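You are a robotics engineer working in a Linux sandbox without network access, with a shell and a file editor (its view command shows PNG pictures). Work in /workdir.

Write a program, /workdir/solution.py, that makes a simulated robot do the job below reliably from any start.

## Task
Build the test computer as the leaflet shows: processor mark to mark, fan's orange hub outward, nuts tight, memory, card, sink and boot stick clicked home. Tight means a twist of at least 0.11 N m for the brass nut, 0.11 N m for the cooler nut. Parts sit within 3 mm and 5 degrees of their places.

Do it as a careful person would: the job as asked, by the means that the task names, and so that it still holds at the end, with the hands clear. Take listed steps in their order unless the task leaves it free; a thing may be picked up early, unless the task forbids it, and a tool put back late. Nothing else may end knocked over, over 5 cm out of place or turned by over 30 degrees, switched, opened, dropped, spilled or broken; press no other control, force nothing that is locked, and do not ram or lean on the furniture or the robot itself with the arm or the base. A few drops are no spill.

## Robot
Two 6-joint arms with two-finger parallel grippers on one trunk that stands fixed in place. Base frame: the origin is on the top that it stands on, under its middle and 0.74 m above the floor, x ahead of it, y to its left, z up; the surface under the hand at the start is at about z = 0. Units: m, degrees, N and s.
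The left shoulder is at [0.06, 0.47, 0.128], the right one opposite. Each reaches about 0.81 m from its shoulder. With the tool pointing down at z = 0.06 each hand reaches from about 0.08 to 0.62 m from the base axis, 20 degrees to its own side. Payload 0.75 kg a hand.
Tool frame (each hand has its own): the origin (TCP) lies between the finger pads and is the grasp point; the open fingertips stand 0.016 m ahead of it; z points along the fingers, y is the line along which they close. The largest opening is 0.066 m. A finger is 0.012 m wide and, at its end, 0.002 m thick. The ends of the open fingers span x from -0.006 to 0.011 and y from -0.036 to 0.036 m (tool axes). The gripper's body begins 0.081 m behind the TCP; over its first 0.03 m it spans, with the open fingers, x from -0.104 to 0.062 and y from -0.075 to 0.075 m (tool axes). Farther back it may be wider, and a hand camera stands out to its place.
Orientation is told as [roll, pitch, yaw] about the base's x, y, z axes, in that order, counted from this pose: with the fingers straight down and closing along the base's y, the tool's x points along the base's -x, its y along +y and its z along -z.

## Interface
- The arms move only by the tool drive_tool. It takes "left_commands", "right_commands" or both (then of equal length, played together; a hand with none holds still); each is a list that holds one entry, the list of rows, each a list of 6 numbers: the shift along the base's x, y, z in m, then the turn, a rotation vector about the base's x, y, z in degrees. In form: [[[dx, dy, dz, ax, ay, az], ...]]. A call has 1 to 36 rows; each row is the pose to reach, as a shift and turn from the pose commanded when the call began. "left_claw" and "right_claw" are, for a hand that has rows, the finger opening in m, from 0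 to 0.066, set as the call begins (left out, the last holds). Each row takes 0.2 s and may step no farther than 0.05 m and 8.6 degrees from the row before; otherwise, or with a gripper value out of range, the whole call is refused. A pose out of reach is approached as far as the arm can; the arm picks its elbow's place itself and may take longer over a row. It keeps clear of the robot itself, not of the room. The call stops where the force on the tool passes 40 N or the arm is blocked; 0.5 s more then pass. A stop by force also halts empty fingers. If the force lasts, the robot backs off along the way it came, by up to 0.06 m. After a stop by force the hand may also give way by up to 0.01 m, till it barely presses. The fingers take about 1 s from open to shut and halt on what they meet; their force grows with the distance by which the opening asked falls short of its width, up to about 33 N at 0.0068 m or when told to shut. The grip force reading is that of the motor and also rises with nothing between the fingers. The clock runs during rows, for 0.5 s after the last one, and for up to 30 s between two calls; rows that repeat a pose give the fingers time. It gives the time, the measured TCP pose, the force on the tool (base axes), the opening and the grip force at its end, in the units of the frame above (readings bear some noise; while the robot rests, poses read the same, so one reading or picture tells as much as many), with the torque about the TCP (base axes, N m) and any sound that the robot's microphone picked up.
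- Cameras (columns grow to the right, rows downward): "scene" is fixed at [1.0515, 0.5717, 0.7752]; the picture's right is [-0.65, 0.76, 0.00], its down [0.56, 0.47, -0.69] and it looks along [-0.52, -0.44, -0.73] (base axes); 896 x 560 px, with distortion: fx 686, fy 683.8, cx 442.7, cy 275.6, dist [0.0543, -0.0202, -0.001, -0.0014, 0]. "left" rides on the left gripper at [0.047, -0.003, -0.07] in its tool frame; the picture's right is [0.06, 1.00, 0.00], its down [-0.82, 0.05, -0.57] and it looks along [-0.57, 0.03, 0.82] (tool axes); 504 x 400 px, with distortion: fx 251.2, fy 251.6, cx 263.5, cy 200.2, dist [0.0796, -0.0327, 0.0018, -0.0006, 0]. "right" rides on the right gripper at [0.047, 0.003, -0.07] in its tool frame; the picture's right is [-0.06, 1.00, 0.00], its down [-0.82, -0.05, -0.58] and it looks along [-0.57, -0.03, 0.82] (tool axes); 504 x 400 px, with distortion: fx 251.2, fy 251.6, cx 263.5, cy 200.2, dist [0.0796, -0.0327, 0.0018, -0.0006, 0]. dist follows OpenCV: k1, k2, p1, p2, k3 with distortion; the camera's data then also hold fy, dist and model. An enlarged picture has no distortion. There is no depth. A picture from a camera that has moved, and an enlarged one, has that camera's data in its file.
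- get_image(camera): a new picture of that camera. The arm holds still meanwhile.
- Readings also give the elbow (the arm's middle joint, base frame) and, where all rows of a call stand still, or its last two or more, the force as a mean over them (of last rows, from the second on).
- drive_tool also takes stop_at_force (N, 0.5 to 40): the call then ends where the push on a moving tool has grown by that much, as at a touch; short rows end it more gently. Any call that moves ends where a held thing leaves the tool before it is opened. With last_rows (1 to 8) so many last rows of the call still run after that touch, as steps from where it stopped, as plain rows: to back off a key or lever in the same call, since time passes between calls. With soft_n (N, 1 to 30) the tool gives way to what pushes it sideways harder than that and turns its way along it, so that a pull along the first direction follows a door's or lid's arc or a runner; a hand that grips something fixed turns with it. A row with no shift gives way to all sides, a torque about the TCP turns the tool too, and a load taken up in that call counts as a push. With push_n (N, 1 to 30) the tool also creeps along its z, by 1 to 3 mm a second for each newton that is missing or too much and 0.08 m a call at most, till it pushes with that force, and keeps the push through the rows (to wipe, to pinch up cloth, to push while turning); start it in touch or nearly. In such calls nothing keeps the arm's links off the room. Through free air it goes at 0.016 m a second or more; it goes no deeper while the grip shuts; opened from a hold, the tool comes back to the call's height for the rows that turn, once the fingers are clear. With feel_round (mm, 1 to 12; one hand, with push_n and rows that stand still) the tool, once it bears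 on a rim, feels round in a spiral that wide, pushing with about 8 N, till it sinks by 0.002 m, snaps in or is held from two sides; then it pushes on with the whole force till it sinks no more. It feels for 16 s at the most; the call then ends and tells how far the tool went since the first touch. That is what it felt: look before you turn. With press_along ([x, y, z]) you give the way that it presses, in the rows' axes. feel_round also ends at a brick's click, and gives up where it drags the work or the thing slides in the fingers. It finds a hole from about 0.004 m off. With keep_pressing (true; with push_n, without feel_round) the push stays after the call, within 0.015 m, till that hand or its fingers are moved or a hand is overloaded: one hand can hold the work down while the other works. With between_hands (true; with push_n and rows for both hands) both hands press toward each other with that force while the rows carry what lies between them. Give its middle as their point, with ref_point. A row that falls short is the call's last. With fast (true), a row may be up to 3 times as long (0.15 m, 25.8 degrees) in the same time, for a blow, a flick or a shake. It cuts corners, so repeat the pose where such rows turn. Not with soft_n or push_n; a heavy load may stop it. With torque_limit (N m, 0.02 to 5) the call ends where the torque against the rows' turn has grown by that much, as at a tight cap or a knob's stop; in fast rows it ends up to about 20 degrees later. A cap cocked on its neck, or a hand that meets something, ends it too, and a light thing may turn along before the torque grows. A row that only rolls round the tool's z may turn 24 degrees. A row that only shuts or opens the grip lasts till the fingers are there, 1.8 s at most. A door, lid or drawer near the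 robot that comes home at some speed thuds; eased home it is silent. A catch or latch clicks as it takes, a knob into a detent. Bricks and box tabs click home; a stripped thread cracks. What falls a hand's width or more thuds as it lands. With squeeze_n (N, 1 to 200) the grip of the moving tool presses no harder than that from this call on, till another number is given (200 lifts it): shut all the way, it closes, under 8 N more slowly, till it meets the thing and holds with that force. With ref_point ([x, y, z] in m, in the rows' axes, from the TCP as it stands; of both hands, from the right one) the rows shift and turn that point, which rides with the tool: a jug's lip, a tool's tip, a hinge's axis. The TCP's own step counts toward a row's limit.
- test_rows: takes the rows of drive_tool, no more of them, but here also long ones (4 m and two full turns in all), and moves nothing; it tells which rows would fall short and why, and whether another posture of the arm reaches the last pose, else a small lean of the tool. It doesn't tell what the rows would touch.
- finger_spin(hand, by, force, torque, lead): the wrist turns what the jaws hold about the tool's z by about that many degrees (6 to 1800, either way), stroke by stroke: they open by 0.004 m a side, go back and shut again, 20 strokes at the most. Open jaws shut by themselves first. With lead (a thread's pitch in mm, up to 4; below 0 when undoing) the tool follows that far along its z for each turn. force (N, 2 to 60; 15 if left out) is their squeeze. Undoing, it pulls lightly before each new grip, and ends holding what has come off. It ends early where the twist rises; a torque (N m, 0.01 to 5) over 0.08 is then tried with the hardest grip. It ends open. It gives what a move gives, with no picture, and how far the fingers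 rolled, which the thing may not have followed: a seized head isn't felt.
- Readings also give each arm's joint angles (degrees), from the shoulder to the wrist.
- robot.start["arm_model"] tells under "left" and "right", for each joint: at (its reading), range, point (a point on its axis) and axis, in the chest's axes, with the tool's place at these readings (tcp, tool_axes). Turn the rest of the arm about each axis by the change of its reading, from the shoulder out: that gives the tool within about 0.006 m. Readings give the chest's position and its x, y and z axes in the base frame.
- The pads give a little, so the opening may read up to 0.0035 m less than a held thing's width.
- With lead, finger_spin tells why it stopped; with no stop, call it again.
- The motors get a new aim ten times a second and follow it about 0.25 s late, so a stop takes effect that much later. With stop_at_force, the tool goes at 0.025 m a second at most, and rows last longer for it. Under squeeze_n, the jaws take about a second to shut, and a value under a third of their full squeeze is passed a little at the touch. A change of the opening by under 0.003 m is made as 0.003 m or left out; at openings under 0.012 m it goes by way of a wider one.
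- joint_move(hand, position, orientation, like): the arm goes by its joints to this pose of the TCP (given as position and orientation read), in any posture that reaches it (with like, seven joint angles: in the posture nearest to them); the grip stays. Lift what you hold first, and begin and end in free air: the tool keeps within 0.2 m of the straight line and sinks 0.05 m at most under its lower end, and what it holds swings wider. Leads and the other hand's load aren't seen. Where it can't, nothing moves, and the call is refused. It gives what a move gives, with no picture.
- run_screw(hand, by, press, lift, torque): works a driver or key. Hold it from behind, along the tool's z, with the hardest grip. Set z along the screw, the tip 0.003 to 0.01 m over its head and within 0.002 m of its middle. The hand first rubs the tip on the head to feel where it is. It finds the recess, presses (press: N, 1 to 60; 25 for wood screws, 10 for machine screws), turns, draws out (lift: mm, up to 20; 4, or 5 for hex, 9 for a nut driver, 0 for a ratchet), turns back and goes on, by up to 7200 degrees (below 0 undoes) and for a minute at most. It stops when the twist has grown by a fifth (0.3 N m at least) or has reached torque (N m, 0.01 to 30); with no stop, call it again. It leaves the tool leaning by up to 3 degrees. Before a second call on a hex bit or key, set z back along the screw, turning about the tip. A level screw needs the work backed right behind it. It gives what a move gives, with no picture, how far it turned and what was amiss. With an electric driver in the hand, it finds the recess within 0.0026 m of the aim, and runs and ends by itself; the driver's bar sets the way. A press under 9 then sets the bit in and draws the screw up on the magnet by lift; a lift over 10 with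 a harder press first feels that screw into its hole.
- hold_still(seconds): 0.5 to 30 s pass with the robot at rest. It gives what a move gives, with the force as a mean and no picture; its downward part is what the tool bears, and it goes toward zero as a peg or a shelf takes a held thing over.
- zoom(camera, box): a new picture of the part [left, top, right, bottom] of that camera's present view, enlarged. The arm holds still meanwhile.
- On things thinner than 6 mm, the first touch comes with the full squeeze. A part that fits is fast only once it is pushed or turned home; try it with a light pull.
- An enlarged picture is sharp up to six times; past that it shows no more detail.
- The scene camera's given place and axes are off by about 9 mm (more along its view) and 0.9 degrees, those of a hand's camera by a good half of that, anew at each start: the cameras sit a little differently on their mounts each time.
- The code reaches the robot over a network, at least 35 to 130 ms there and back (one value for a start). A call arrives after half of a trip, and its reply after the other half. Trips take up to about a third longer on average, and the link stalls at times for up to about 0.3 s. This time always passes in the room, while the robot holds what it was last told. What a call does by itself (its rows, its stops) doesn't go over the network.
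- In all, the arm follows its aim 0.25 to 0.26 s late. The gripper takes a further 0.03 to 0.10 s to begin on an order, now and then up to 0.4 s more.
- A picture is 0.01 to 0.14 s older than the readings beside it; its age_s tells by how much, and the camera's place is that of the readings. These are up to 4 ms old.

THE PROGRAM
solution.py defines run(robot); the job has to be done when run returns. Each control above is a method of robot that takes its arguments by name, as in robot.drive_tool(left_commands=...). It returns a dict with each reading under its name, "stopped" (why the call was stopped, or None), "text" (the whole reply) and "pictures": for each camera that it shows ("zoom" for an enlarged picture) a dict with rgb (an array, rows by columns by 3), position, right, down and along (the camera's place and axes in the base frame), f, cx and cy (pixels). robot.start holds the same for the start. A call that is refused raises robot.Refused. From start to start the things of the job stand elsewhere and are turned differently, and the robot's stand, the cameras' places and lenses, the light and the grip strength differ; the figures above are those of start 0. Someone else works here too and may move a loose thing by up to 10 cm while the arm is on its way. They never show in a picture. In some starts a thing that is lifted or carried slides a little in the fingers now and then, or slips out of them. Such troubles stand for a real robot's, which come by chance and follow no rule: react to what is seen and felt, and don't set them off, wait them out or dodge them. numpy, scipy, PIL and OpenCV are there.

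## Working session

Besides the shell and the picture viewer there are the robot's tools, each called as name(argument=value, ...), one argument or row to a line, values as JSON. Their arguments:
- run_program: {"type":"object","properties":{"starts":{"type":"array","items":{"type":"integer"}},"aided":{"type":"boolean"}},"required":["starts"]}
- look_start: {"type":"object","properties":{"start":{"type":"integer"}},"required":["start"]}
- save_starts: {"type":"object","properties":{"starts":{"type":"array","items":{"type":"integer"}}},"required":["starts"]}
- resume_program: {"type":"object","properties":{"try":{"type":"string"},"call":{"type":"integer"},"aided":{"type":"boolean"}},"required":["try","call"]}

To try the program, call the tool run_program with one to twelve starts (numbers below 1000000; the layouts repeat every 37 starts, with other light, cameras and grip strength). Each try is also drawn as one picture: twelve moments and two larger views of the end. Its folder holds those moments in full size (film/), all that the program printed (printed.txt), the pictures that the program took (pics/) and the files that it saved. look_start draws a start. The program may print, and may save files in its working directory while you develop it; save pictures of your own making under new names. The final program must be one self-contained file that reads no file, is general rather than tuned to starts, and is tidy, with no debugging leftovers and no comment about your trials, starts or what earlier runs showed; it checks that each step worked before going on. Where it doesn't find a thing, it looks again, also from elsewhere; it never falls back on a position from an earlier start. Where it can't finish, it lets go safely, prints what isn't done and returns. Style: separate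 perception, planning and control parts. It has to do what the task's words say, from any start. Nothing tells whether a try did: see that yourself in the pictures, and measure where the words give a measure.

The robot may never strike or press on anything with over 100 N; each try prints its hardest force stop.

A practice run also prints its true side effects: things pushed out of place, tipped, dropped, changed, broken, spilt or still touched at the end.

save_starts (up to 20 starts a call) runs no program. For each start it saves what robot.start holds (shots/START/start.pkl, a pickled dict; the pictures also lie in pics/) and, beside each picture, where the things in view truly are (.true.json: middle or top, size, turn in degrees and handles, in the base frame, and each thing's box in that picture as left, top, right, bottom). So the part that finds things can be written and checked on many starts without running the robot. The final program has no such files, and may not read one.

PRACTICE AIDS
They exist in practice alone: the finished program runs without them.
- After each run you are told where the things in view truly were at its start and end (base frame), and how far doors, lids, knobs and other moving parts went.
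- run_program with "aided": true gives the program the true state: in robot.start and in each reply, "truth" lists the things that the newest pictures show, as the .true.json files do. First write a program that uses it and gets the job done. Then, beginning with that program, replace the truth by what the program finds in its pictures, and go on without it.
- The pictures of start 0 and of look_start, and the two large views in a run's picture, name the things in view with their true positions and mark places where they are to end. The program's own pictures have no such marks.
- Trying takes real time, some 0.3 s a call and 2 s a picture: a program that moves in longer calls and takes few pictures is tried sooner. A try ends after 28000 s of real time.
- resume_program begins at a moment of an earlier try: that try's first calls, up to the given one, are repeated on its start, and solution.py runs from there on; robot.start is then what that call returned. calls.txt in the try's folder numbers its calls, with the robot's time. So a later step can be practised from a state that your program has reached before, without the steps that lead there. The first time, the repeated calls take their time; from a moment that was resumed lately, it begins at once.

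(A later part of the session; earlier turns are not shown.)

```bash
cd /workdir; cat src/b_parts.py; grep -v '#' runs/014_start111/log.txt | cut -c1-200 | head -120
```

```text
# ======================================================================================
# The kinds of part: how each may be gripped, how it may lie, and what it takes to seat it
# ======================================================================================


@dataclass
class Pinch:
    """Two opposite faces: their normal, distance, and the spots between them for the pads, best first (mm)."""
    axis: np.ndarray
    width: float
    spots: list
    sweep: float = 180


@dataclass
class Grasps:
    """Tool poses in a part's frame, with the width gripped and a cost for each."""
    tools: np.ndarray
    widths: np.ndarray
    costs: np.ndarray
    checked: dict = field(default_factory=dict)

    def free(self, index, shape):
        """Whether the open hand keeps clear of the part itself."""
        if index not in self.checked:
            hand = hand_bodies(self.tools[index], opened(self.widths[index], 2.5 * MM))
            self.checked[index] = gap(skin(hand), [(shape, at())], MM) >= 0.15 * MM
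        return self.checked[index]


@dataclass(eq=False)
class Kind:
    """Heights are in millimetres above the seat: of its mouth, of the part before it is fastened, and of letting go."""
    shape: Shape
    pinches: list
    mouth: float
    snug: float = 0.0
    let_go: float = 0.0
    alike: list = field(default_factory=lambda: [at()])
    twins: list = field(default_factory=lambda: [at()])
    clicks: bool = False
    screws: bool = False
    stands: bool = False
    focus: tuple = (0, 0, 0)
    crown: tuple = (0, 0)
    aside: tuple = (0, 0, 0)
    weight: float = 0.1

    @cached_property
    def middle(self):
        return (self.shape.low + self.shape.high) / 2

    @cached_property
    def size(self):
        return np.linalg.norm(self.shape.high - self.shape.low) / 2

    @cached_property
    def attitudes(self):
        """The ways in which it may stand or lie on a level top, as far as their outlines differ."""
        found = {}
        for tip, yaw in product((0 * X, 90 * X, -90 * X, 90 * Y, -90 * Y, 180 * X), range(0, 360, 15)):
            turned = at(yaw=yaw) @ pose(rot(tip * DEG))
            looks = (pose((turned @ first @ second)[:3, :3]) for first in self.alike for second in self.twins)
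            found.setdefault(min(map(fingerprint, looks)), turned[:3, :3])
        return list(found.values())

    @cached_property
    def grasps(self):
        found = {}
        for pinch in self.pinches:
            inward = -Z if abs(pinch.axis[2]) < 0.5 else X
            angles = [angle for angle in np.arange(-180, 180, 7.5) if abs(angle) <= pinch.sweep]
            for (*spot, cost), angle, side in product(pinch.spots, angles, (1, -1)):
                along, across = rot(pinch.axis * angle * DEG) @ inward, side * pinch.axis
                axes = np.c_[np.cross(across, along), across, along]
                tool = pose(axes, np.array(spot) * MM - axes @ PAD)
                for turn in self.alike:
                    found.setdefault(fingerprint(turn @ tool), (turn @ tool, pinch.width * MM, cost))
        return Grasps(*map(np.array, zip(*found.values())))


def fingerprint(matrix):
    return np.round(matrix[:3] * [99.7, 99.7, 99.7, 1997]).astype(int).tobytes()


def turns(count, axis=Z, centre=(0, 0, 0)):
    return [turn_about(axis * 2 * np.pi * index / count, np.array(centre) * MM) for index in range(count)]


def grid(xs, ys, zs, middle=(0, 0), cost=0.0):
    """Spots for the pads: the worse the farther from the middle, and each level a little worse than the one before."""
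    return [(x, y, z, cost + np.hypot(x - middle[0], y - middle[1]) / 15 + 0.4 * rank)
            for x, y, (rank, z) in product(xs, ys, enumerate(zs))]


def nut_kind(colour):
    return Kind(nut(colour), [Pinch(Y, 15.7, grid([0], [0], (8, 9.5)), 60)], mouth=7.2, snug=4.2, alike=turns(24), stands=True,
                screws=True)


BOARD = Kind(board(), [Pinch(Y, 44.5, grid([3.4], [0], (4.8, 5.6, 6.4), (3.4, 0)), 45),
                       Pinch(X, 44.5, grid([20], [16.6], (4.8, 5.6, 6.4), (20, 0)), 45)], mouth=9, weight=3)
BRASS_NUT, COOLER_NUT = nut_kind(BRASS), nut_kind(BLACK)
COIN = Kind(coin(), [Pinch(X, 3.2, grid([0], [0], (15, 17, 19)), 0), Pinch(Y, 20, grid([0], [0], (12.5, 13.5), cost=4), 30)],
            mouth=8.4, alike=turns(24, X, (0, 0, 10)))
SINK = Kind(sink(), [Pinch(X, 24, grid([0], (0, -9, 9), (9, 12)), 60), Pinch(Y, 36, grid([0], [0], (9, 12)), 60)],
            mouth=3.5, snug=1.1, alike=turns(2), clicks=True, stands=True)
PROCESSOR = Kind(processor(), [Pinch(axis, 35, grid([0], [0], (5.6, 6.3, 7, 7.6)), 40) for axis in (X, Y)], mouth=2,
                 twins=turns(4), stands=True)
CONTACT_FRAME = Kind(contact_frame(), [
    Pinch(Y, 56, grid((0, -18, 18), [0], (5, 5.8, 6.6)), 60), Pinch(X, 56, grid([0], (0, -18, 18), (5, 5.8, 6.6)), 60),
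    Pinch(Y, 5.45, grid([0], (25.3, -25.3), (5, 5.8, 6.6)), 60), Pinch(X, 5.45, grid((25.3, -25.3), [0], (5, 5.8, 6.6)), 60)],
    mouth=4.7, stands=True)
COOLER = Kind(cooler(), [Pinch(Y, 40, grid((0, -22, 22), [0], (92, 99)), 100)], mouth=10, weight=3, stands=True)
FAN = Kind(fan(), [Pinch(Y, 25, grid([0], [0], [77]) + grid((-30, 30), [0], [74]), 100)], mouth=45, let_go=10,
           twins=turns(2), weight=1, aside=(0, -6, 0), stands=True)
MEMORY = Kind(memory(), [Pinch(Y, 6.6, grid((0, -15, 15, -30, 30, -50, 52), [0], (29, 34)), 100)], mouth=4.5, snug=0.7,
              twins=turns(2), clicks=True, weight=0.3)
CARD = Kind(card(), [Pinch(X, 30.8, grid([14.6], (0, -20, 20, -45, 45), [92], (14.6, 0)), 100)], mouth=8.2, snug=1.6,
            clicks=True, focus=(7, 55, 55), crown=(4, 0), weight=3)
BOOT_STICK = Kind(boot_stick(), [Pinch(X, 9.1, grid([0], (0, -5, 5), (36, 41, 31, 26, 21)), 90),
                                 Pinch(Y, 18, grid([0], [0], (36, 41, 22)), 90)], mouth=7.6, snug=4, clicks=True)
DRIVE = Kind(drive(), [Pinch(Y, 9.7, grid((0, -20, 20), [0], [88]), 100)], mouth=31, weight=0.6)
[16 16] guess fan [-83. 232.   4.] 0.53 56 -0.88 -0.88
[16 16] guess chipset sink [ 90. 301.   4.] 0.76 80 2.32 2.32
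[16 16] guess chipset sink [ 91. 301.   4.] 0.67 82 2.41 2.41
[17 16] guess brass nut [-59. 289.   4.] 0.95 28 2.43 2.43
[17 16] guess brass nut [145. 259.   4.] 0.67 19 2.32 2.32
[17 16] guess brass nut [145. 223.   4.] 0.56 16 2.25 2.25
[18 16] guess brass nut [146. 259.   4.] 0.66 19 2.32 2.32
[18 16] guess brass nut [145. 223.   4.] 0.55 16 2.27 2.27
[18 16] guess brass nut [ 86. 235.  17.] 0.47 19 1.34 1.34
[19 16] guess brass nut [146. 222.   4.] 0.56 16 2.26 2.26
[19 16] guess brass nut [ 86. 235.  17.] 0.45 19 1.34 1.34
[20 16] guess cooler nut [146. 372.   4.] 0.71 27 1.58 1.58
[20 16] guess cooler nut [ -9. 314.   4.] 0.45 10 0.54 0.54
[20 16] guess cooler nut [145. 335.   4.] 0.67 22 1.28 1.28
[20 16] guess cooler nut [ 38. 314.   4.] 0.52 11 0.57 0.57
[21 16] guess cooler nut [ -9. 314.   4.] 0.46 10 0.51 0.51
[21 16] guess cooler nut [147. 334.   4.] 0.73 22 1.31 1.31
[31 49] guess fan [-219.  273.   -0.] 0.76 183 1.81 1.81
[31 49] guess fan [-218.  273.    0.] 0.76 184 1.81 1.81
[32 49] SURVEY [('brass nut', array([-59.4, 288.9,   4.1,  -0.1,  -0.1,  -0.5])), ('brass nut', array([145.3, 260. ,   3.9,  -0. ,   0.1,   0.6])), ('brass nut', array([145.1, 223.1,   3.8,   0.1,   0
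[37 59] haul 6.0 [-30.22 -14.14  -0.19] [15.36 12.75 -2.61]
[38 60] haul 6.0 [-26.53 -10.47  -0.26] [15.26 14.35  0.59]
[39 61] haul 6.0 [-24.22  -8.1   -0.34] [15.56 12.85  0.89]
[40 62] haul 6.0 [-21.13  -5.15  -0.22] [17.06 13.65 -0.12]
[41 63] haul 6.0 [-18.31  -2.39  -0.23] [15.76 13.45  0.09]
[42 64] haul 8.0 [-17.12  -1.29  -0.31] [16.57 10.75 -1.22]
[43 64] haul 8.0 [-13.63   0.76  -0.4 ] [15.47  9.55  0.69]
[44 65] haul 8.0 [-10.91   1.85  -0.3 ] [17.27  9.95 -0.12]
[45 66] haul 10.0 [-9.83  2.53 -0.49] [18.67  9.06 -0.12]
[46 67] haul 12.0 [-8.72  2.63 -0.4 ] [18.08  7.75 -0.22]
[47 68] haul 12.0 [-4.56  2.43 -0.28] [17.88  5.45  0.78]
[48 69] haul 12.0 [-1.14  0.5  -0.29] [ 5.62 -7.38  0.69]
[52 71] frame [-36.  -12.6  -0.   -0.   -0.    2.1]
[52 71] ===== 0 main board
[52 71] ROUTE main board [('r', 6, 30), ('r', 8, 30)] False
[58 80] at grasp 0.32 [ 0.1 -0.2  0.1]
[59 81] grip main board 44.1 44.5 32.7
[61 82] taken [ 0.39 -0.09 -7.7 ] 44.1 [-0.7 -0.   0.1 -0.2  0.6 -0.2]
[61 82] travel right 20 1.89
[64 88] sight [0 1 1 1] [ 1.5 -2.8 18.8 -0.6  0.   0. ]
[68 90] sight [0 1 1 0] [-0.4  0.7 11.7  0.4  0.2  0.2]
[71 94] enter 0 1.41
[72 94] lower 4.0 2 [0. 0.] 0.0 [ 0.  -0.8  1.6 -0.2  0.3  0.1] [-6.98 -6.42 -1.49]
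[73 95] lower -0.5 4 [0. 0.] 0.0 [ 0.3 -0.4  0.1 -0.   0.2 -0.1] [ 5.78  4.52 -1.81]
[77 98] REVIEW main board [np.True_, np.True_] True 0.0 [ 0.1 -0.2 -0.2  0.   0.  -0.2]
[77 98] ===== 3 coin cell
[77 98] ROUTE coin cell [('l', 5, 23), ('l', 2, 82), ('r', 2, 82), ('r', 6, 45)] True
[85 112] at grasp 1.82 [ 2.  -0.3 -3.4]
[86 114] grip coin cell 24.5 20.0 33.2
[87 115] TROUBLE Dropped('it slipped out of the left hand')
[90 120] guess coin cell [-11. 388.  47.] 0.46 25 0.97 0.97
[90 120] guess coin cell [-17. 391.  46.] 0.48 21 -0.24 -0.24
[90 120] guess coin cell [ -6. 381.  44.] 0.52 13 -1.04 -1.04
[90 120] guess coin cell [-15. 394.  44.] 0.45 18 0.83 0.83
[90 120] guess coin cell [-13. 390.  43.] 0.46 22 1.14 1.14
[91 125]    TEXT heard: thud
[92 125] guess coin cell [ 99. 383.  44.] 0.45 24 0.59 0.59
[92 125] guess coin cell [ 95. 419.  45.] 0.47 27 0.75 0.75
[92 125] guess coin cell [ 90. 388.  44.] 0.86 17 0.98 0.98
[92 125] guess coin cell [ 96. 384.  44.] 0.53 17 0.66 0.66
[92 125] guess coin cell [ 93. 386.  44.] 0.51 25 0.49 0.49
[92 125] guess coin cell [ 87. 388.  44.] 0.66 17 1.07 1.07
[92 125] guess coin cell [ 91. 415.  44.] 0.56 18 1.03 1.03
[92 125] guess coin cell [ 90. 417.  44.] 0.54 17 -0.76 -0.76
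[93 125] ROUTE coin cell [('l', 2, 16), ('l', 2, 83), ('r', 1, 82), ('r', 7, 45)] True
[100 137] at grasp 0.59 [-4.9  0.8  0.5]
[101 138] grip coin cell 0.0 3.2 26.0
[103 140] TROUBLE Missing('the fingers missed the coin cell')
[106 144] guess coin cell [-43. 373.   4.] 0.59 9 0.62 0.62
[106 144] guess coin cell [-50. 370.   6.] 0.47 25 0.7 0.7
[106 144] guess coin cell [-49. 383.   6.] 0.53 20 0.7 0.7
[106 144] guess coin cell [-49. 366.   6.] 0.48 21 0.72 0.72
[106 144] guess coin cell [-47. 377.   7.] 0.47 20 0.78 0.78
[106 144] guess coin cell [ 87. 383.  42.] 0.86 19 -2.12 -2.12
[109 150] guess coin cell [ 87. 383.  42.] 0.6 14 -0.59 -0.59
[111 154] guess coin cell [ 67. 241.  17.] 0.61 18 0.01 0.01
[111 154] guess coin cell [ 26. 419.  44.] 0.77 18 1.6 1.6
[111 154] guess coin cell [ 68. 247.  16.] 0.54 23 0.42 0.42
[111 154] guess coin cell [ 86. 381.  42.] 0.59 17 -1.43 -1.43
[112 154] ROUTE coin cell [('l', 2, 10), ('l', 1, 83), ('r', 1, 82), ('r', 7, 45)] True
[120 167] at grasp 1.73 [ 3.5 -0.8 -0.4]
[121 169] grip coin cell 0.0 3.2 26.6
[123 171] TROUBLE Missing('the fingers missed the coin cell')
[126 175] guess coin cell [-43. 367.   5.] 0.48 22 1.37 1.37
[126 175] guess coin cell [-49. 363.   6.] 0.46 21 0.68 0.68
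[126 175] guess coin cell [ 22. 420.  44.] 0.95 16 -2.46 -2.46
[128 180] guess coin cell [ 95. 420.  44.] 0.57 14 0.71 0.71
[128 180] guess coin cell [ 95. 421.  44.] 0.51 14 0.1 0.1
[128 180] guess coin cell [ 95. 384.  44.] 0.48 16 0.31 0.31
[128 180] guess coin cell [ 91. 384.  44.] 0.55 13 0.21 0.21
[128 180] guess coin cell [ 22. 416.  44.] 0.84 14 -0.65 -0.65
[131 184] guess coin cell [ -2. 419.  44.] 0.65 21 1.81 1.81
[131 184] guess coin cell [ -2. 419.  44.] 0.66 21 1.86 1.86
[131 184] guess coin cell [-36. 335.   4.] 0.45 14 1.12 1.12
[131 184] guess coin cell [-36. 339.   4.] 0.58 13 0.46 0.46
[131 184] guess coin cell [-14. 419.  44.] 0.63 21 1.19 1.19
[131 184] guess coin cell [-13. 357.   5.] 0.65 23 0.57 0.57
[131 184] guess coin cell [-13. 350.   6.] 0.64 24 -1.39 -1.39
[131 184] guess coin cell [-78. 424.  13.] 0.82 20 -0.58 -0.58
[131 184] guess coin cell [ 21. 420.  45.] 0.76 28 -1.32 -1.32
[136 188] guess coin cell [-98. 427.  15.] 0.61 18 0.12 0.12
[136 188] guess coin cell [-100.  428.   15.] 0.86 16 -0.87 -0.87
[136 188] guess coin cell [-90. 425.  15.] 0.47 17 0.56 0.56
[136 188] guess coin cell [ -8. 336. 105.] 0.49 25 0.96 0.96
[138 192] guess coin cell [-83. 427.  15.] 0.64 12 0.33 0.33
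[138 192] guess coin cell [ 92. 429.  44.] 0.59 12 0.52 0.52
[138 192] guess coin cell [-100.  421.   17.] 0.52 14 1.04 1.04
[138 192] guess coin cell [ 21. 416.  44.] 0.46 22 -0.44 -0.44
[141 196] guess coin cell [ 25. 296. 106.] 0.61 26 0.13 0.13
[141 196] guess coin cell [ 95. 384.  44.] 0.47 16 0.36 0.36
[141 196] guess coin cell [ 92. 417.  45.] 0.46 22 -0.12 -0.12
[141 196] guess coin cell [ 26. 296. 105.] 0.64 25 0.22 0.22
[141 196] guess coin cell [ 22. 415.  44.] 0.97 17 -0.43 -0.43
[143 202] guess coin cell [-43. 372.   4.] 0.61 8 0.23 0.23
[143 202] guess coin cell [ 21. 419.  44.] 0.46 13 -1.22 -1.22
[144 202] guess coin cell [-43. 371.   4.] 0.48 9 1.53 1.53
[144 202] guess coin cell [-50. 370.   7.] 0.5 21 0.51 0.51
[144 202] guess coin cell [-50. 369.   7.] 0.51 27 0.77 0.77
[144 202] guess coin cell [-1. 59. 57.] 0.56 18 0.94 0.94
[144 202] guess coin cell [-13.  53.  58.] 0.49 25 1.5 1.5
```

```bash
cd /workdir; cat > lg <<'EOF'
#!/bin/bash
# lg RUN [pattern-from] [n]: filtered log
grep -v -E '#|guess|haul|SURVEY|stroke |travel' runs/$1/log.txt | sed -e 's/np.True_/T/g; s/np.False_/F/g; s/  */ /g' | cut -c1-170
EOF
chmod +x lg; ./lg 014_start111 | sed -n '28,200p' | grep -v ROUTE | head -90; ls runs/014_start111 runs/014_start111/film | head -40
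```

```text
[154 219] TROUBLE Trouble('no way to bring the coin cell to its place')
[154 219] TROUBLE Trouble('no way to bring the coin cell to its place')
[154 219] FAILED Traceback (most recent call last):
 File "solution.py", line 11, in run
 try: J.carry_out(J.steps[i])
 ~~~~~~~~~~~^^^^^^^^^^^^
 File "/workdir/src/j_job.py", line 174, in carry_out
 raise Trouble(f"giving up on the {step.title}")
src.Trouble: giving up on the coin cell

[155 229] ===== 4 chipset sink
[163 244] at grasp 1.59 [ 4.8 -2.1 -3.4]
[164 245] grip chipset sink 22.8 24.0 32.9
[166 246] taken [-1.21 1.69 -3.6 ] 22.8 [-0.9 0.2 1.5 -0.6 0.7 0. ]
[169 254] sight [1 1 1 1] [-0.9 -0.2 15.2 2.9 0.2 0.7]
[174 257] sight [1 1 1 1] [-0.9 -1.1 5.3 0.3 0.1 -0.8]
[176 260] enter 0 0.61
[177 260] lower -1.0 2 [0. 0.] 0.0 [ 0.5 -0.3 1.3 0.4 -0.1 -0.5] [-3. 2.71 5.8 ]
[178 261] lower -0.22 3 [1.2 0.04] 1.0 [ 0.6 -0.5 1.2 0.1 -0.1 -0.2] [ 6.8 -4.19 6.31]
[179 262] lower -0.3 3 [1.2 0.04] 2.5 [ 0.6 -0.5 1.2 -0.1 0. -0.2] [-2.1 -0.89 7.3 ]
[180 263] lower -0.3 3 [-1.2 -0.04] 1.0 [ 0.1 -0.4 1.3 -0.1 0.1 -0.4] [-6.6 4.2 4.19]
[181 264] lower -0.23 3 [-1.2 -0.04] 2.5 [ 0.1 -0.4 1.2 -0.2 0.1 -0.4] [11.4 -5.59 4.41]
[182 265] lower -0.3 3 [-0.04 1.2 ] 1.0 [-0.4 -0.2 1.2 -0.1 0.2 -0.5] [ 8.1 -6.29 5.11]
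[183 265] lower -0.34 3 [-0.04 1.2 ] 2.5 [-0.3 0. 1.2 0. 0.1 -0.5] [ 6.1 -5.59 4.31]
[184 266] lower -0.29 3 [ 0.04 -1.2 ] 1.0 [ 0.4 -1. 1.2 -0.3 0.1 -0.3] [-4.3 5.41 7.79]
[185 267] lower 0.6 4 [0. 0.] 0.0 [ 0.3 -1. 1.2 -0.4 0. -0.5] [ 9.1 -6.09 3.71]
[186 268] push 8 [ 0. 0.1 -0.1 -0.1 0.1 0.1] [ 1.1 -0.38 11.1 ]
[187 269] push 12 [ 0. 0.1 -0.3 -0.2 0.2 0.1] [-9. 6.01 13.69]
[188 270] push 16 [ 0. 0.1 -0.3 -0.2 0.1 0. ] [-6.5 6.02 15.49]
[189 270] TEXT heard: snap
[189 270] push 20 [-0.2 0.4 -1.1 -0.2 0.4 -0.1] [-7.3 5.12 18.59]
[191 273] ===== 5 processor
[192 273] twins processor scene [611.88 10.43 20.43 28.43] 626
[199 285] at grasp 1.39 [-5.3 1.1 2. ]
[200 286] grip processor 36.3 35.0 33.3
[202 287] taken [ 1.7 -0.1 -4. ] 36.3 [ 0.1 0.1 -2.2 -0.3 -0.1 -0.4]
[204 290] sight [1 1] [-1.8 2. 14.5 -0.1 0.2 -0.1]
[206 292] lower -0.5 1.5 [0. 0.] 0.0 [ 0.3 0.2 2.5 -0.1 0.3 -0.2] [ 1.4 -0.59 4.4 ]
[216 308] at grasp 0.89 [-5.1 -6.5 1.21]
[217 310] grip processor 36.3 35.0 33.2
[219 311] taken [-0.6 -0.91 -4.2 ] 36.3 [ 0.4 -0. -0.5 0.3 0.4 -0. ]
[222 314] sight [1 1 1 1] [ 0.9 -0.3 16. -2.4 0.2 -0.2]
[226 316] sight [1 1 1 1] [ 0.5 0. 5.3 -0.8 0.3 -0.5]
[229 319] enter 0 1.46
[230 320] lower -1.0 2 [0. 0.] 0.0 [ 0.6 0.7 2. -0.4 -0.3 0.6] [-5.1 -4.1 4.11]
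[231 321] lower 0.51 3 [1.2 0.04] 1.0 [ 0.5 0.4 0.8 -0.3 0.3 0.4] [-8.9 -5.5 4.11]
[232 322] lower -0.72 3 [1.2 0.04] 2.5 [ 1.1 0.3 -0. -0.2 0.1 0.1] [4.5 3.41 5.1 ]
[233 323] lower -1.53 3 [-1.2 -0.04] 1.0 [ 0.2 0.5 -0.1 0. 0.1 0.3] [9.09 7.61 3.29]
[234 324] lower -1.57 3 [-1.2 -0.04] 2.5 [ 0.1 0.3 -0.1 0.1 0.1 0.3] [6.3 2.91 2.7 ]
[235 324] lower -1.56 3 [-0.04 1.2 ] 1.0 [-0.1 0.8 -0.1 0.4 0.1 0.4] [-6.29 -6.3 5.91]
[236 325] lower -1.57 3 [ 0.04 -1.2 ] 1.0 [-0.1 0.7 -0.1 0.2 0.2 0.3] [0.5 2.2 2.8]
[237 326] lower -1.6 3 [ 0.04 -1.2 ] 2.5 [ 0.1 0.1 -0.1 0. 0.1 0.2] [0.5 3.2 2.7]
[238 327] lower -0.5 4 [0. 0.] 0.0 [ 0.1 0.4 0.1 0.1 -0.2 0.7] [-1.1 -1.89 5.2 ]
[242 329] REVIEW processor [T, T] True 0.0 [-0. -0.1 0.1 0.1 0. 0.3]
[242 329] ===== 6 contact frame
[249 367] at grasp 0.75 [ 1.8 -1.5 -0.9]
[250 368] grip contact frame 4.1 5.45 33.1
[252 369] taken [ 0.2 -0.9 -3.7] 4.1 [-0.7 -0. -0.7 0.2 0.1 -0.2]
[254 372] sight [1 1] [ 0.1 -0.4 13.2 -0.4 0.5 0.3]
[256 374] lower -0.5 1.5 [0. 0.] 0.0 [-0. 0.2 1. -0.3 0.3 -0. ] [-1.5 2.4 3.7]
[264 389] at grasp 0.42 [6.3 5.91 2.09]
[265 390] grip contact frame 54.8 56.0 32.9
[267 392] taken [ 6.69 7.3 -2.11] 54.8 [ 0.1 0.2 -0.3 -0.8 0.6 0. ]
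[270 394] sight [1 1 1 1] [ 0.8 -5.9 17.4 -0.6 0.5 0.2]
[274 397] sight [1 1 1 1] [ 0.5 -0.3 10. -0. 0.1 0.5]
[277 400] enter 0 1.08
[278 401] lower -0.3 2 [0. 0.] 0.0 [ 0.4 -0.1 0.3 0.1 -0.1 0.7] [-3.9 -4.1 4.21]
[279 402] lower -0.5 4 [0. 0.] 0.0 [0.7 0.2 0.4 0.2 0.1 0.5] [-7. -4.7 6.01]
[283 404] REVIEW contact frame [T, T] True 0.0 [ 0.5 0.4 0. 0. -0. 0.3]
[283 404] ===== 7 tower cooler
[291 418] at grasp 1.23 [-0.6 0.2 1.7]
[292 419] grip tower cooler 39.6 40.0 33.0
[294 420] taken [ 1. -0.41 -7.4 ] 39.6 [-0.5 -1.2 -2.5 0.7 -1.4 0.4]
[302 436] meet 1.32 [ 1.9 0.2 -0.1] [ 0.5 -0.8 0.1]
[303 436] REFUSED it found no way there; nothing moved
[304 437] REFUSED it found no way there; nothing moved
[307 439] meet 1.72 [3.4 3.21 2.59] [ 0.5 -0.8 0.1]
[308 441] grip tower cooler 39.6 40.0 32.3
[311 443] passed [ 0.9 -1.2 2.3 0.7 0.8 -0.1]
[316 457] sight [1 1 1 0] [ 0.4 -3.3 20.8 -0.1 0.3 -0.5]
[321 461] sight [1 1 1 0] [-1. -0.2 12.6 -0.5 0.6 -0. ]
[324 464] enter 0 1.81
[325 465] lower 5.0 2 [0. 0.] 0.0 [-0.2 0.9 4.7 -0.2 0.8 -0.3] [ 5.79 8.9 -0.31]
[326 465] lower 2.0 2 [0. 0.] 0.0 [-0.9 -0.7 1.5 -0.7 1.1 -0.2] [ -7.49 -12.51 -0.78]
[327 466] lower -0.5 4 [0. 0.] 0.0 [-0.7 -0.3 1.6 -0.6 1.1 -0.2] [1.2 1.7 0.4]
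[331 469] REVIEW tower cooler [T, F] True 0.0 [-0.6 -0.6 1.2 0. -0.2 -0.2]
[331 469] ===== 10 fan
[332 469] twins fan scene [ 661.17 -661.17] 727
[337 483] at grasp 0.56 [0.5 0. 3.3]
[338 484] grip fan 24.1 25.0 33.0
runs/014_start111:
calls.txt
film
film.png
log.pkl
log.txt
ov
pics
printed.txt
solution.py

runs/014_start111/film:
00_0s.png
01_28s.png
02_49s.png
03_76s.png
04_104s.png
05_132s.png
06_162s.png
07_203s.png
08_254s.png
09_315s.png
10_402s.png
11_498s.png
```

```bash
cd /workdir; cat src/b_models.py | sed -n 1,218p
```

```text
# ======================================================================================
# Models of the kit and of the hand (millimetres; x ahead, y left, z up as they stand in the trays)
# ======================================================================================

BLUE, DARK_BLUE, TEAL, GREEN = (50, 125, 190), (65, 100, 160), (40, 150, 150), (60, 125, 85)
WHITE, PALE, STEEL, ALLOY = (225, 225, 225), (205, 205, 203), (185, 185, 185), (170, 172, 177)
GREY, SLATE, BLACK, HOLE = (150, 150, 152), (105, 105, 108), (50, 50, 52), (14, 14, 14)
RED, YELLOW, BRASS, COPPER = (190, 45, 55), (220, 200, 75), (190, 155, 65), (180, 110, 55)
CREAM, BROWN, ORANGE, MAT = (210, 203, 182), (80, 50, 42), (200, 108, 55), (145, 178, 158)
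SHINY = (BRASS, COPPER, STEEL)


def patch(points, z, colour, exact=True):
    """A flat mark on a level surface."""
    return Solid(np.array([[x, y, level] for x, y in points for level in (z - 0.05, z + 0.03)], float), colour, exact)


def spot(x, y, radius, z, colour, stretch=1.0):
    angles = np.arange(16) * np.pi / 8
    return patch(np.c_[x + stretch * radius * np.cos(angles), y + radius * np.sin(angles)], z, colour)


def stud(x, y, foot, top):
    rings = [rod((x, y), radius, span, STEEL, sides=12).corners
             for radius, span in ((1.9, (foot, top - 1.7)), (1.0, (top - 1, top - 0.3)))]
    return Solid(np.concatenate(rings), STEEL)


def pocket(centre, half, span, wall, chamfer, colour, floor=HOLE):
    """An open box whose mouth is chamfered."""
    (x, y), (half_x, half_y), (foot, top) = centre, half, span
    profile = [(0, foot), (0, top), (wall - chamfer, top), (wall, top - 1.3 * chamfer), (wall, foot)]
    solids = [box(about(x, half_x - wall / 2), about(y, half_y - wall / 2), (foot, foot + 0.3), floor, False)]
    for side in (1, -1):
        for corners in ([[x + side * (half_x - d), y + end * half_y, z] for d, z in profile for end in (1, -1)],
                        [[x + end * half_x, y + side * (half_y - d), z] for d, z in profile for end in (1, -1)]):
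            solids.append(Solid(np.array(corners), colour))
    return solids


def brackets(centre, half, legs, wall, top, colour):
    """Four corner pieces round a rectangle."""
    (x, y), (half_x, half_y) = centre, half
    return [box((x + a * half_x, x + a * (half_x - along_x)), (y + b * half_y, y + b * (half_y - along_y)),
                (0, top), colour)
            for a in (1, -1) for b in (1, -1) for along_x, along_y in ((wall, legs[1]), (legs[0], wall))]


TRAY_X, TRAY_Y, TRAY_FLOOR, TRAY_RIM = (-147.6, 175.3), (195.1, 445.1), 4.0, 11.0
BOARD_STUDS = ((-80, -142), (82, 58))
POST = (-66, 89)
STANDOFFS = ((-80, -22), (-80, 58), (20, -137), (20, -42), (82, -142))
BAYS = ((55, 115), (55, 145))
COOLER_STUDS = ((20, 52), (20, -52))
MEMORY_SLOTS = tuple((21, -104.2 + 9 * index) for index in range(4))


def trays():
    solids = [box((-420, 225), (-590, 590), (-20, 0), MAT, False)]
    for side in (1, -1):
        ys = sorted(side * np.array(TRAY_Y))
        solids += [box(TRAY_X, ys, (0, TRAY_FLOOR), GREY)] + walls(TRAY_X, ys, (TRAY_FLOOR, TRAY_RIM), 2.8, GREY)
    holders = [((-90, 235), (44, 16), 14, 3), ((-90, 375), (20.8, 20.8), 9.5, 2.5), ((90, 348), (4.6, 8.5), 14, 2),
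               ((10, 300), (38.5, 8.3), 25, 2.8), ((10, 340), (38.5, 8.3), 25, 2.8), ((147, 412), (3.6, 12.1), 11.3, 1.8),
               ((45, 380), (70, 6.7), 18, 2.8), ((45, 418), (70, 6.7), 18, 2.8)]
    for centre, half, top, wall in holders:
        solids += pocket(centre, half, (TRAY_FLOOR, top), wall, 0.9, SLATE, SLATE)
    solids += [box(about(7 + x, 2.2), about(240, 28.2), (TRAY_FLOOR, 12), SLATE) for x in (-11.3, 11.3)]
    solids += [box(about(83, 11), about(235, 11), (TRAY_FLOOR, 12), SLATE, False),
               box((-117, -109), about(-340, 48), (TRAY_FLOOR, 11), SLATE, False),
               box((-93, -85), about(-337, 70), (TRAY_FLOOR, 16), SLATE, False)]
    return Shape(solids)


def leaflet():
    face = [[x + back, y, z] for x, z in ((-150, 0), (-270, 285)) for y in (-213, 213) for back in (0, -3)]
    return Shape([Solid(np.array(face, float), WHITE, False), box((-335, -150), (-213, 213), (0, 4), WHITE, False)])


def frame():
    solids = [bevelled((-105, 105), (-165, 165), (4, 12), ALLOY, 1.5),
              box(about(POST[0], 5.8), about(POST[1], 5.8), (12, 138), ALLOY), stud(*POST, 138, 147)]
    solids += [rod(centre, 4.5, (12, 24), BRASS, sides=6) for centre in BOARD_STUDS + STANDOFFS]
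    solids += [stud(*centre, 24, 33) for centre in BOARD_STUDS]
    for centre in BAYS:
        solids += pocket(centre, (39, 8.9), (12, 47), 3.5, 1.7, (68, 66, 65), (68, 66, 65))
    return Shape(solids)


def board():
    solids = [box((-95.4, 95.8), (-114.8, 114.8), (-1.6, 0), DARK_BLUE), box((-92, 94), (-90, 90), (-0.1, 0.01), BLUE),
              spot(-80, -100, 2.4, 0, HOLE), spot(82, 100, 2.4, 0, HOLE),
              patch([(43.8, -40.2), (60.2, -40.2), (60.2, -23.9)], 0, YELLOW),
              box((-58, -48), (-64.2, -30.2), (0, 8.3), WHITE), box((-34.5, 45), (90, 113.6), (0, 31), (160, 160, 160)),
              box(about(20, 19), about(0, 19), (0, 2.7), (80, 80, 82)), box(about(20, 16), about(0, 16), (0, 2.75), BRASS),
              box(about(79, 10), about(45, 15), (0, 1.15), (90, 90, 92))]
    solids += [spot(x, y, 2.85, 0.02, BLACK, 1.4) for x, y in ((-81.3, -82.9), (-81.3, 82.9), (84.2, 82.9))]
    solids += [box(about(-28, 4), about(11 * index, 4), (0, 4.4), (70, 70, 72)) for index in range(-3, 4)]
    solids += [rod((12 + 11 * index, 82), 3.2, (0, 7.8), STEEL, sides=12) for index in range(-3, 4)]
    solids += brackets((20, 0), (22.25, 22.25), (11.3, 11.3), 3, 4.7, BLACK)
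    solids += brackets((79, 45), (14.4, 20.4), (6.5, 12.5), 2.2, 5, WHITE)
    solids += pocket((-80, 20), (3.85, 47.7), (0, 9.3), 2.9, 1.2, WHITE)
    solids += pocket((83, -45.5), (4.3, 8.3), (0, 11.3), 1.8, 0.9, (150, 155, 170), (30, 40, 120))
    solids += pocket((83, -5), (4.1, 12.5), (0, 10.1), 2.2, 0.9, BLACK)
    for centre in COOLER_STUDS:
        solids += [rod(centre, 4.45, (0, 15), BLACK), stud(*centre, 15, 25.3)]
    for index, centre in enumerate(MEMORY_SLOTS):
        solids += pocket(centre, (69.5, 3.6), (0, 7.2), 2.65, 1.1, BLACK if index % 2 else WHITE)
        solids += [box(about(centre[0] + end, 1.8), about(centre[1], 2.9), (0, 11), WHITE) for end in (-71.2, 71.2)]
    return Shape(solids)


def nut(colour):
    return Shape([rod((0, 0), 7.87, (2.9, 12.9), colour, sides=24), rod((0, 0), 4.5, (0, 2.9), colour, exact=False),
                  spot(0, 0, 2.1, 12.9, tuple(0.35 * np.array(colour)))])


def coin():
    return Shape([rod((0, 10), 10, (-1.6, 1.6), STEEL, axis=0, sides=32)])


def sink():
    fins = [box((-12, 12), about(y, 0.68), (2, 17), BRASS) for y in np.linspace(-17.35, 17.35, 10)]
    return Shape(fins + [box((-12, 12), (-18, 18), (0, 2), BRASS)])


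def processor():
    return Shape([box(about(0, 18.8), about(0, 18.8), (0, 1.25), GREEN),
                  box(about(0, 16.45), about(0, 16.45), (1.25, 4.65), PALE),
                  patch([(15.9, -15.9), (3, -15.9), (15.9, -3)], 4.65, YELLOW)])


def contact_frame():
    return Shape(walls(about(0, 28), about(0, 28), (0, 6.5), 5.45, RED))


def cooler():
    solids = [box((-40, 40), (-20, 20), (30, 105.5), (120, 120, 120)), box((-40, 40), (-20, 20), (105.5, 106.1), PALE),
              box(about(0, 17.8), about(0, 17.8), (0, 8), COPPER), box((-20, 20), (-14, 14), (8, 30), COPPER, False),
              box((-9.1, 9.1), (-61, 61), (8, 11), PALE)]
    for side in (1, -1):
        solids += [rod((22.1 * side, y), 3, (106.1, 107.4), COPPER, sides=12) for y in (9, -9)]
        solids += [spot(0, 52 * side, 2.7, 11, BLACK),
                   box((41 * side, 43.5 * side), (-48.5, -20), (24, 72), BLACK),
                   box((33 * side, 43.5 * side), (-48.5, -46), (24, 72), BLACK),
                   box((32 * side, 43.5 * side), (-48.5, -20), (24, 27), BLACK)]
    return Shape(solids)


def fan():
    solids = [box((-40, 40), (8.4 * side, 12.5 * side), (0, 80), CREAM) for side in (1, -1)]
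    return Shape(solids + [rod((40, 0), 40, (-8.4, 8.4), CREAM, 1, 24, False),
                           rod((40, 0), 37, (-12.53, 12.53), BROWN, 1, 32),
                           rod((40, 0), 10, (-12.56, 0), ORANGE, 1, 12, False),
                           rod((40, 0), 13, (0, 12.56), CREAM, 1, 12, False)])


def memory():
    return Shape([bevelled((-63.1, 63.1), (-3.3, 3.3), (9, 40), RED, 0.95), box((-66.5, 66.5), (-0.8, 0.8), (0, 31), BLACK),
                  box((44, 60.2), (-3.5, 3.5), (9, 40.2), WHITE)])


def card():
    solids = [box((0.9, 30), (-80, 90.2), (12.2, 105.1), WHITE), box((-0.8, 0.8), (-80.2, 91.5), (8, 105.3), BLACK),
              box((-0.8, 0.8), (-44.5, 44.5), (0, 8), BRASS, False), box((-2, 29), (96.2, 97.2), (4.9, 112), GREY),
              box((3.1, 24.7), (97.2, 122), (110.4, 112), STEEL), spot(14, 111, 2.9, 112, SLATE)]
    for y in (-37.1, 46.9):
        solids += [rod((y, 58.9), 38.3, (29.9, 30.02), BLACK, 0, 32), rod((y, 58.9), 10, (29.9, 30.05), TEAL, 0, 12, False)]
    return Shape(solids)


def boot_stick():
    return Shape([bevelled((-4.55, 4.55), (-9, 9), (11.5, 45.4), YELLOW, 1.5),
                  box((-2.25, 2.25), (-6, 6), (0, 11.5), STEEL, False)])


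def drive():
    labels = [box((-28, 28), about(4.85 * side, 0.03), (38.7, 89), PALE) for side in (1, -1)]
    return Shape([bevelled((-35.1, 35.1), (-4.85, 4.85), (0, 100), TEAL, 0.6)] + labels)


def blade(side):
    """The slim end of a finger in the tool's axes, with the hand shut."""
    corners = [[-1.3, 0, 15.3], [8.4, 0, 15.3], [-1.3, 1.9, 15.3], [8.4, 1.9, 15.3],
               [-14.3, 3.5, -20], [15.4, 3.5, -20], [-14.3, 17.4, -20], [15.4, 17.4, -20]]
    return Shape([Solid(np.array(corners) * [1, side, 1], BLACK, False)])


def knuckle(side):
    sections = ((-20, (-14.3, 16), (3.5, 17.4)), (-41, (-22, 24), (5.5, 27)), (-54, (-27, 27), (7, 28)),
                (-81, (-22, 22), (7, 30)))
    solids = [box(xs, side * np.array(ys), (z,), None).corners for z, xs, ys in sections]
    return Shape([Solid(np.concatenate(part), BLACK, False) for part in (solids[:2], solids[1:])])


FINGER_EDGES = np.array([[[8.44, 1.83, 15.2], [18.35, 24.06, -35]], [[-27.06, 7.03, -55], [-1.32, -0.11, 15.2]],
                         [[-1.32, -0.11, 15.2], [8.44, -0.11, 15.2]]]) * MM
BLADES = {side: blade(side) for side in (1, -1)}
KNUCKLES = {side: knuckle(side) for side in (1, -1)}
PALM = Shape([box((-21, 21), (-75, 75), (-107, -81), BLACK, False), box((-30, 29), (-26, 26), (-205, -81), BLACK, False),
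              box((-106, -58), (-22, 22), (-130, -88), BLACK, False), box((-60, -25), (-12, 12), (-135, -95), BLACK, False)])
LENS = Shape([box((37, 62), (-13, 13), (-92, -68), BLACK, False)])
LINKS = (Shape([box((-25, 25), (-45, 45), (-30, 310), BLACK, False), box((-25, 85), (-45, 45), (270, 325), BLACK, False)]),
         Shape([box((-22, 22), (-32, 32), (-25, 320), BLACK, False)]))
PLINTH = Shape([rod((0, 0), 112, (-128, -108), BLACK, exact=False), rod((0, 0), 65, (-108, 20), BLACK, exact=False)])
PAD = np.array([3.3, 0, 11.3]) * MM
TIP = np.array([[-1.3, 0, 15.3], [8.4, 0, 15.3]]) * MM
NARROWEST, WIDEST = 0.0122, 0.066


def opened(width, margin):
    return float(np.clip(width + 2 * margin, NARROWEST, WIDEST))


def hand_bodies(tool, opening):
    """The two blades first, then the bulkier pieces of a hand."""
    fingers = [(shapes[side], tool @ shift(Y * side * opening / 2)) for shapes in (BLADES, KNUCKLES) for side in (1, -1)]
    return fingers + [(PALM, tool), (LENS, tool)]
```

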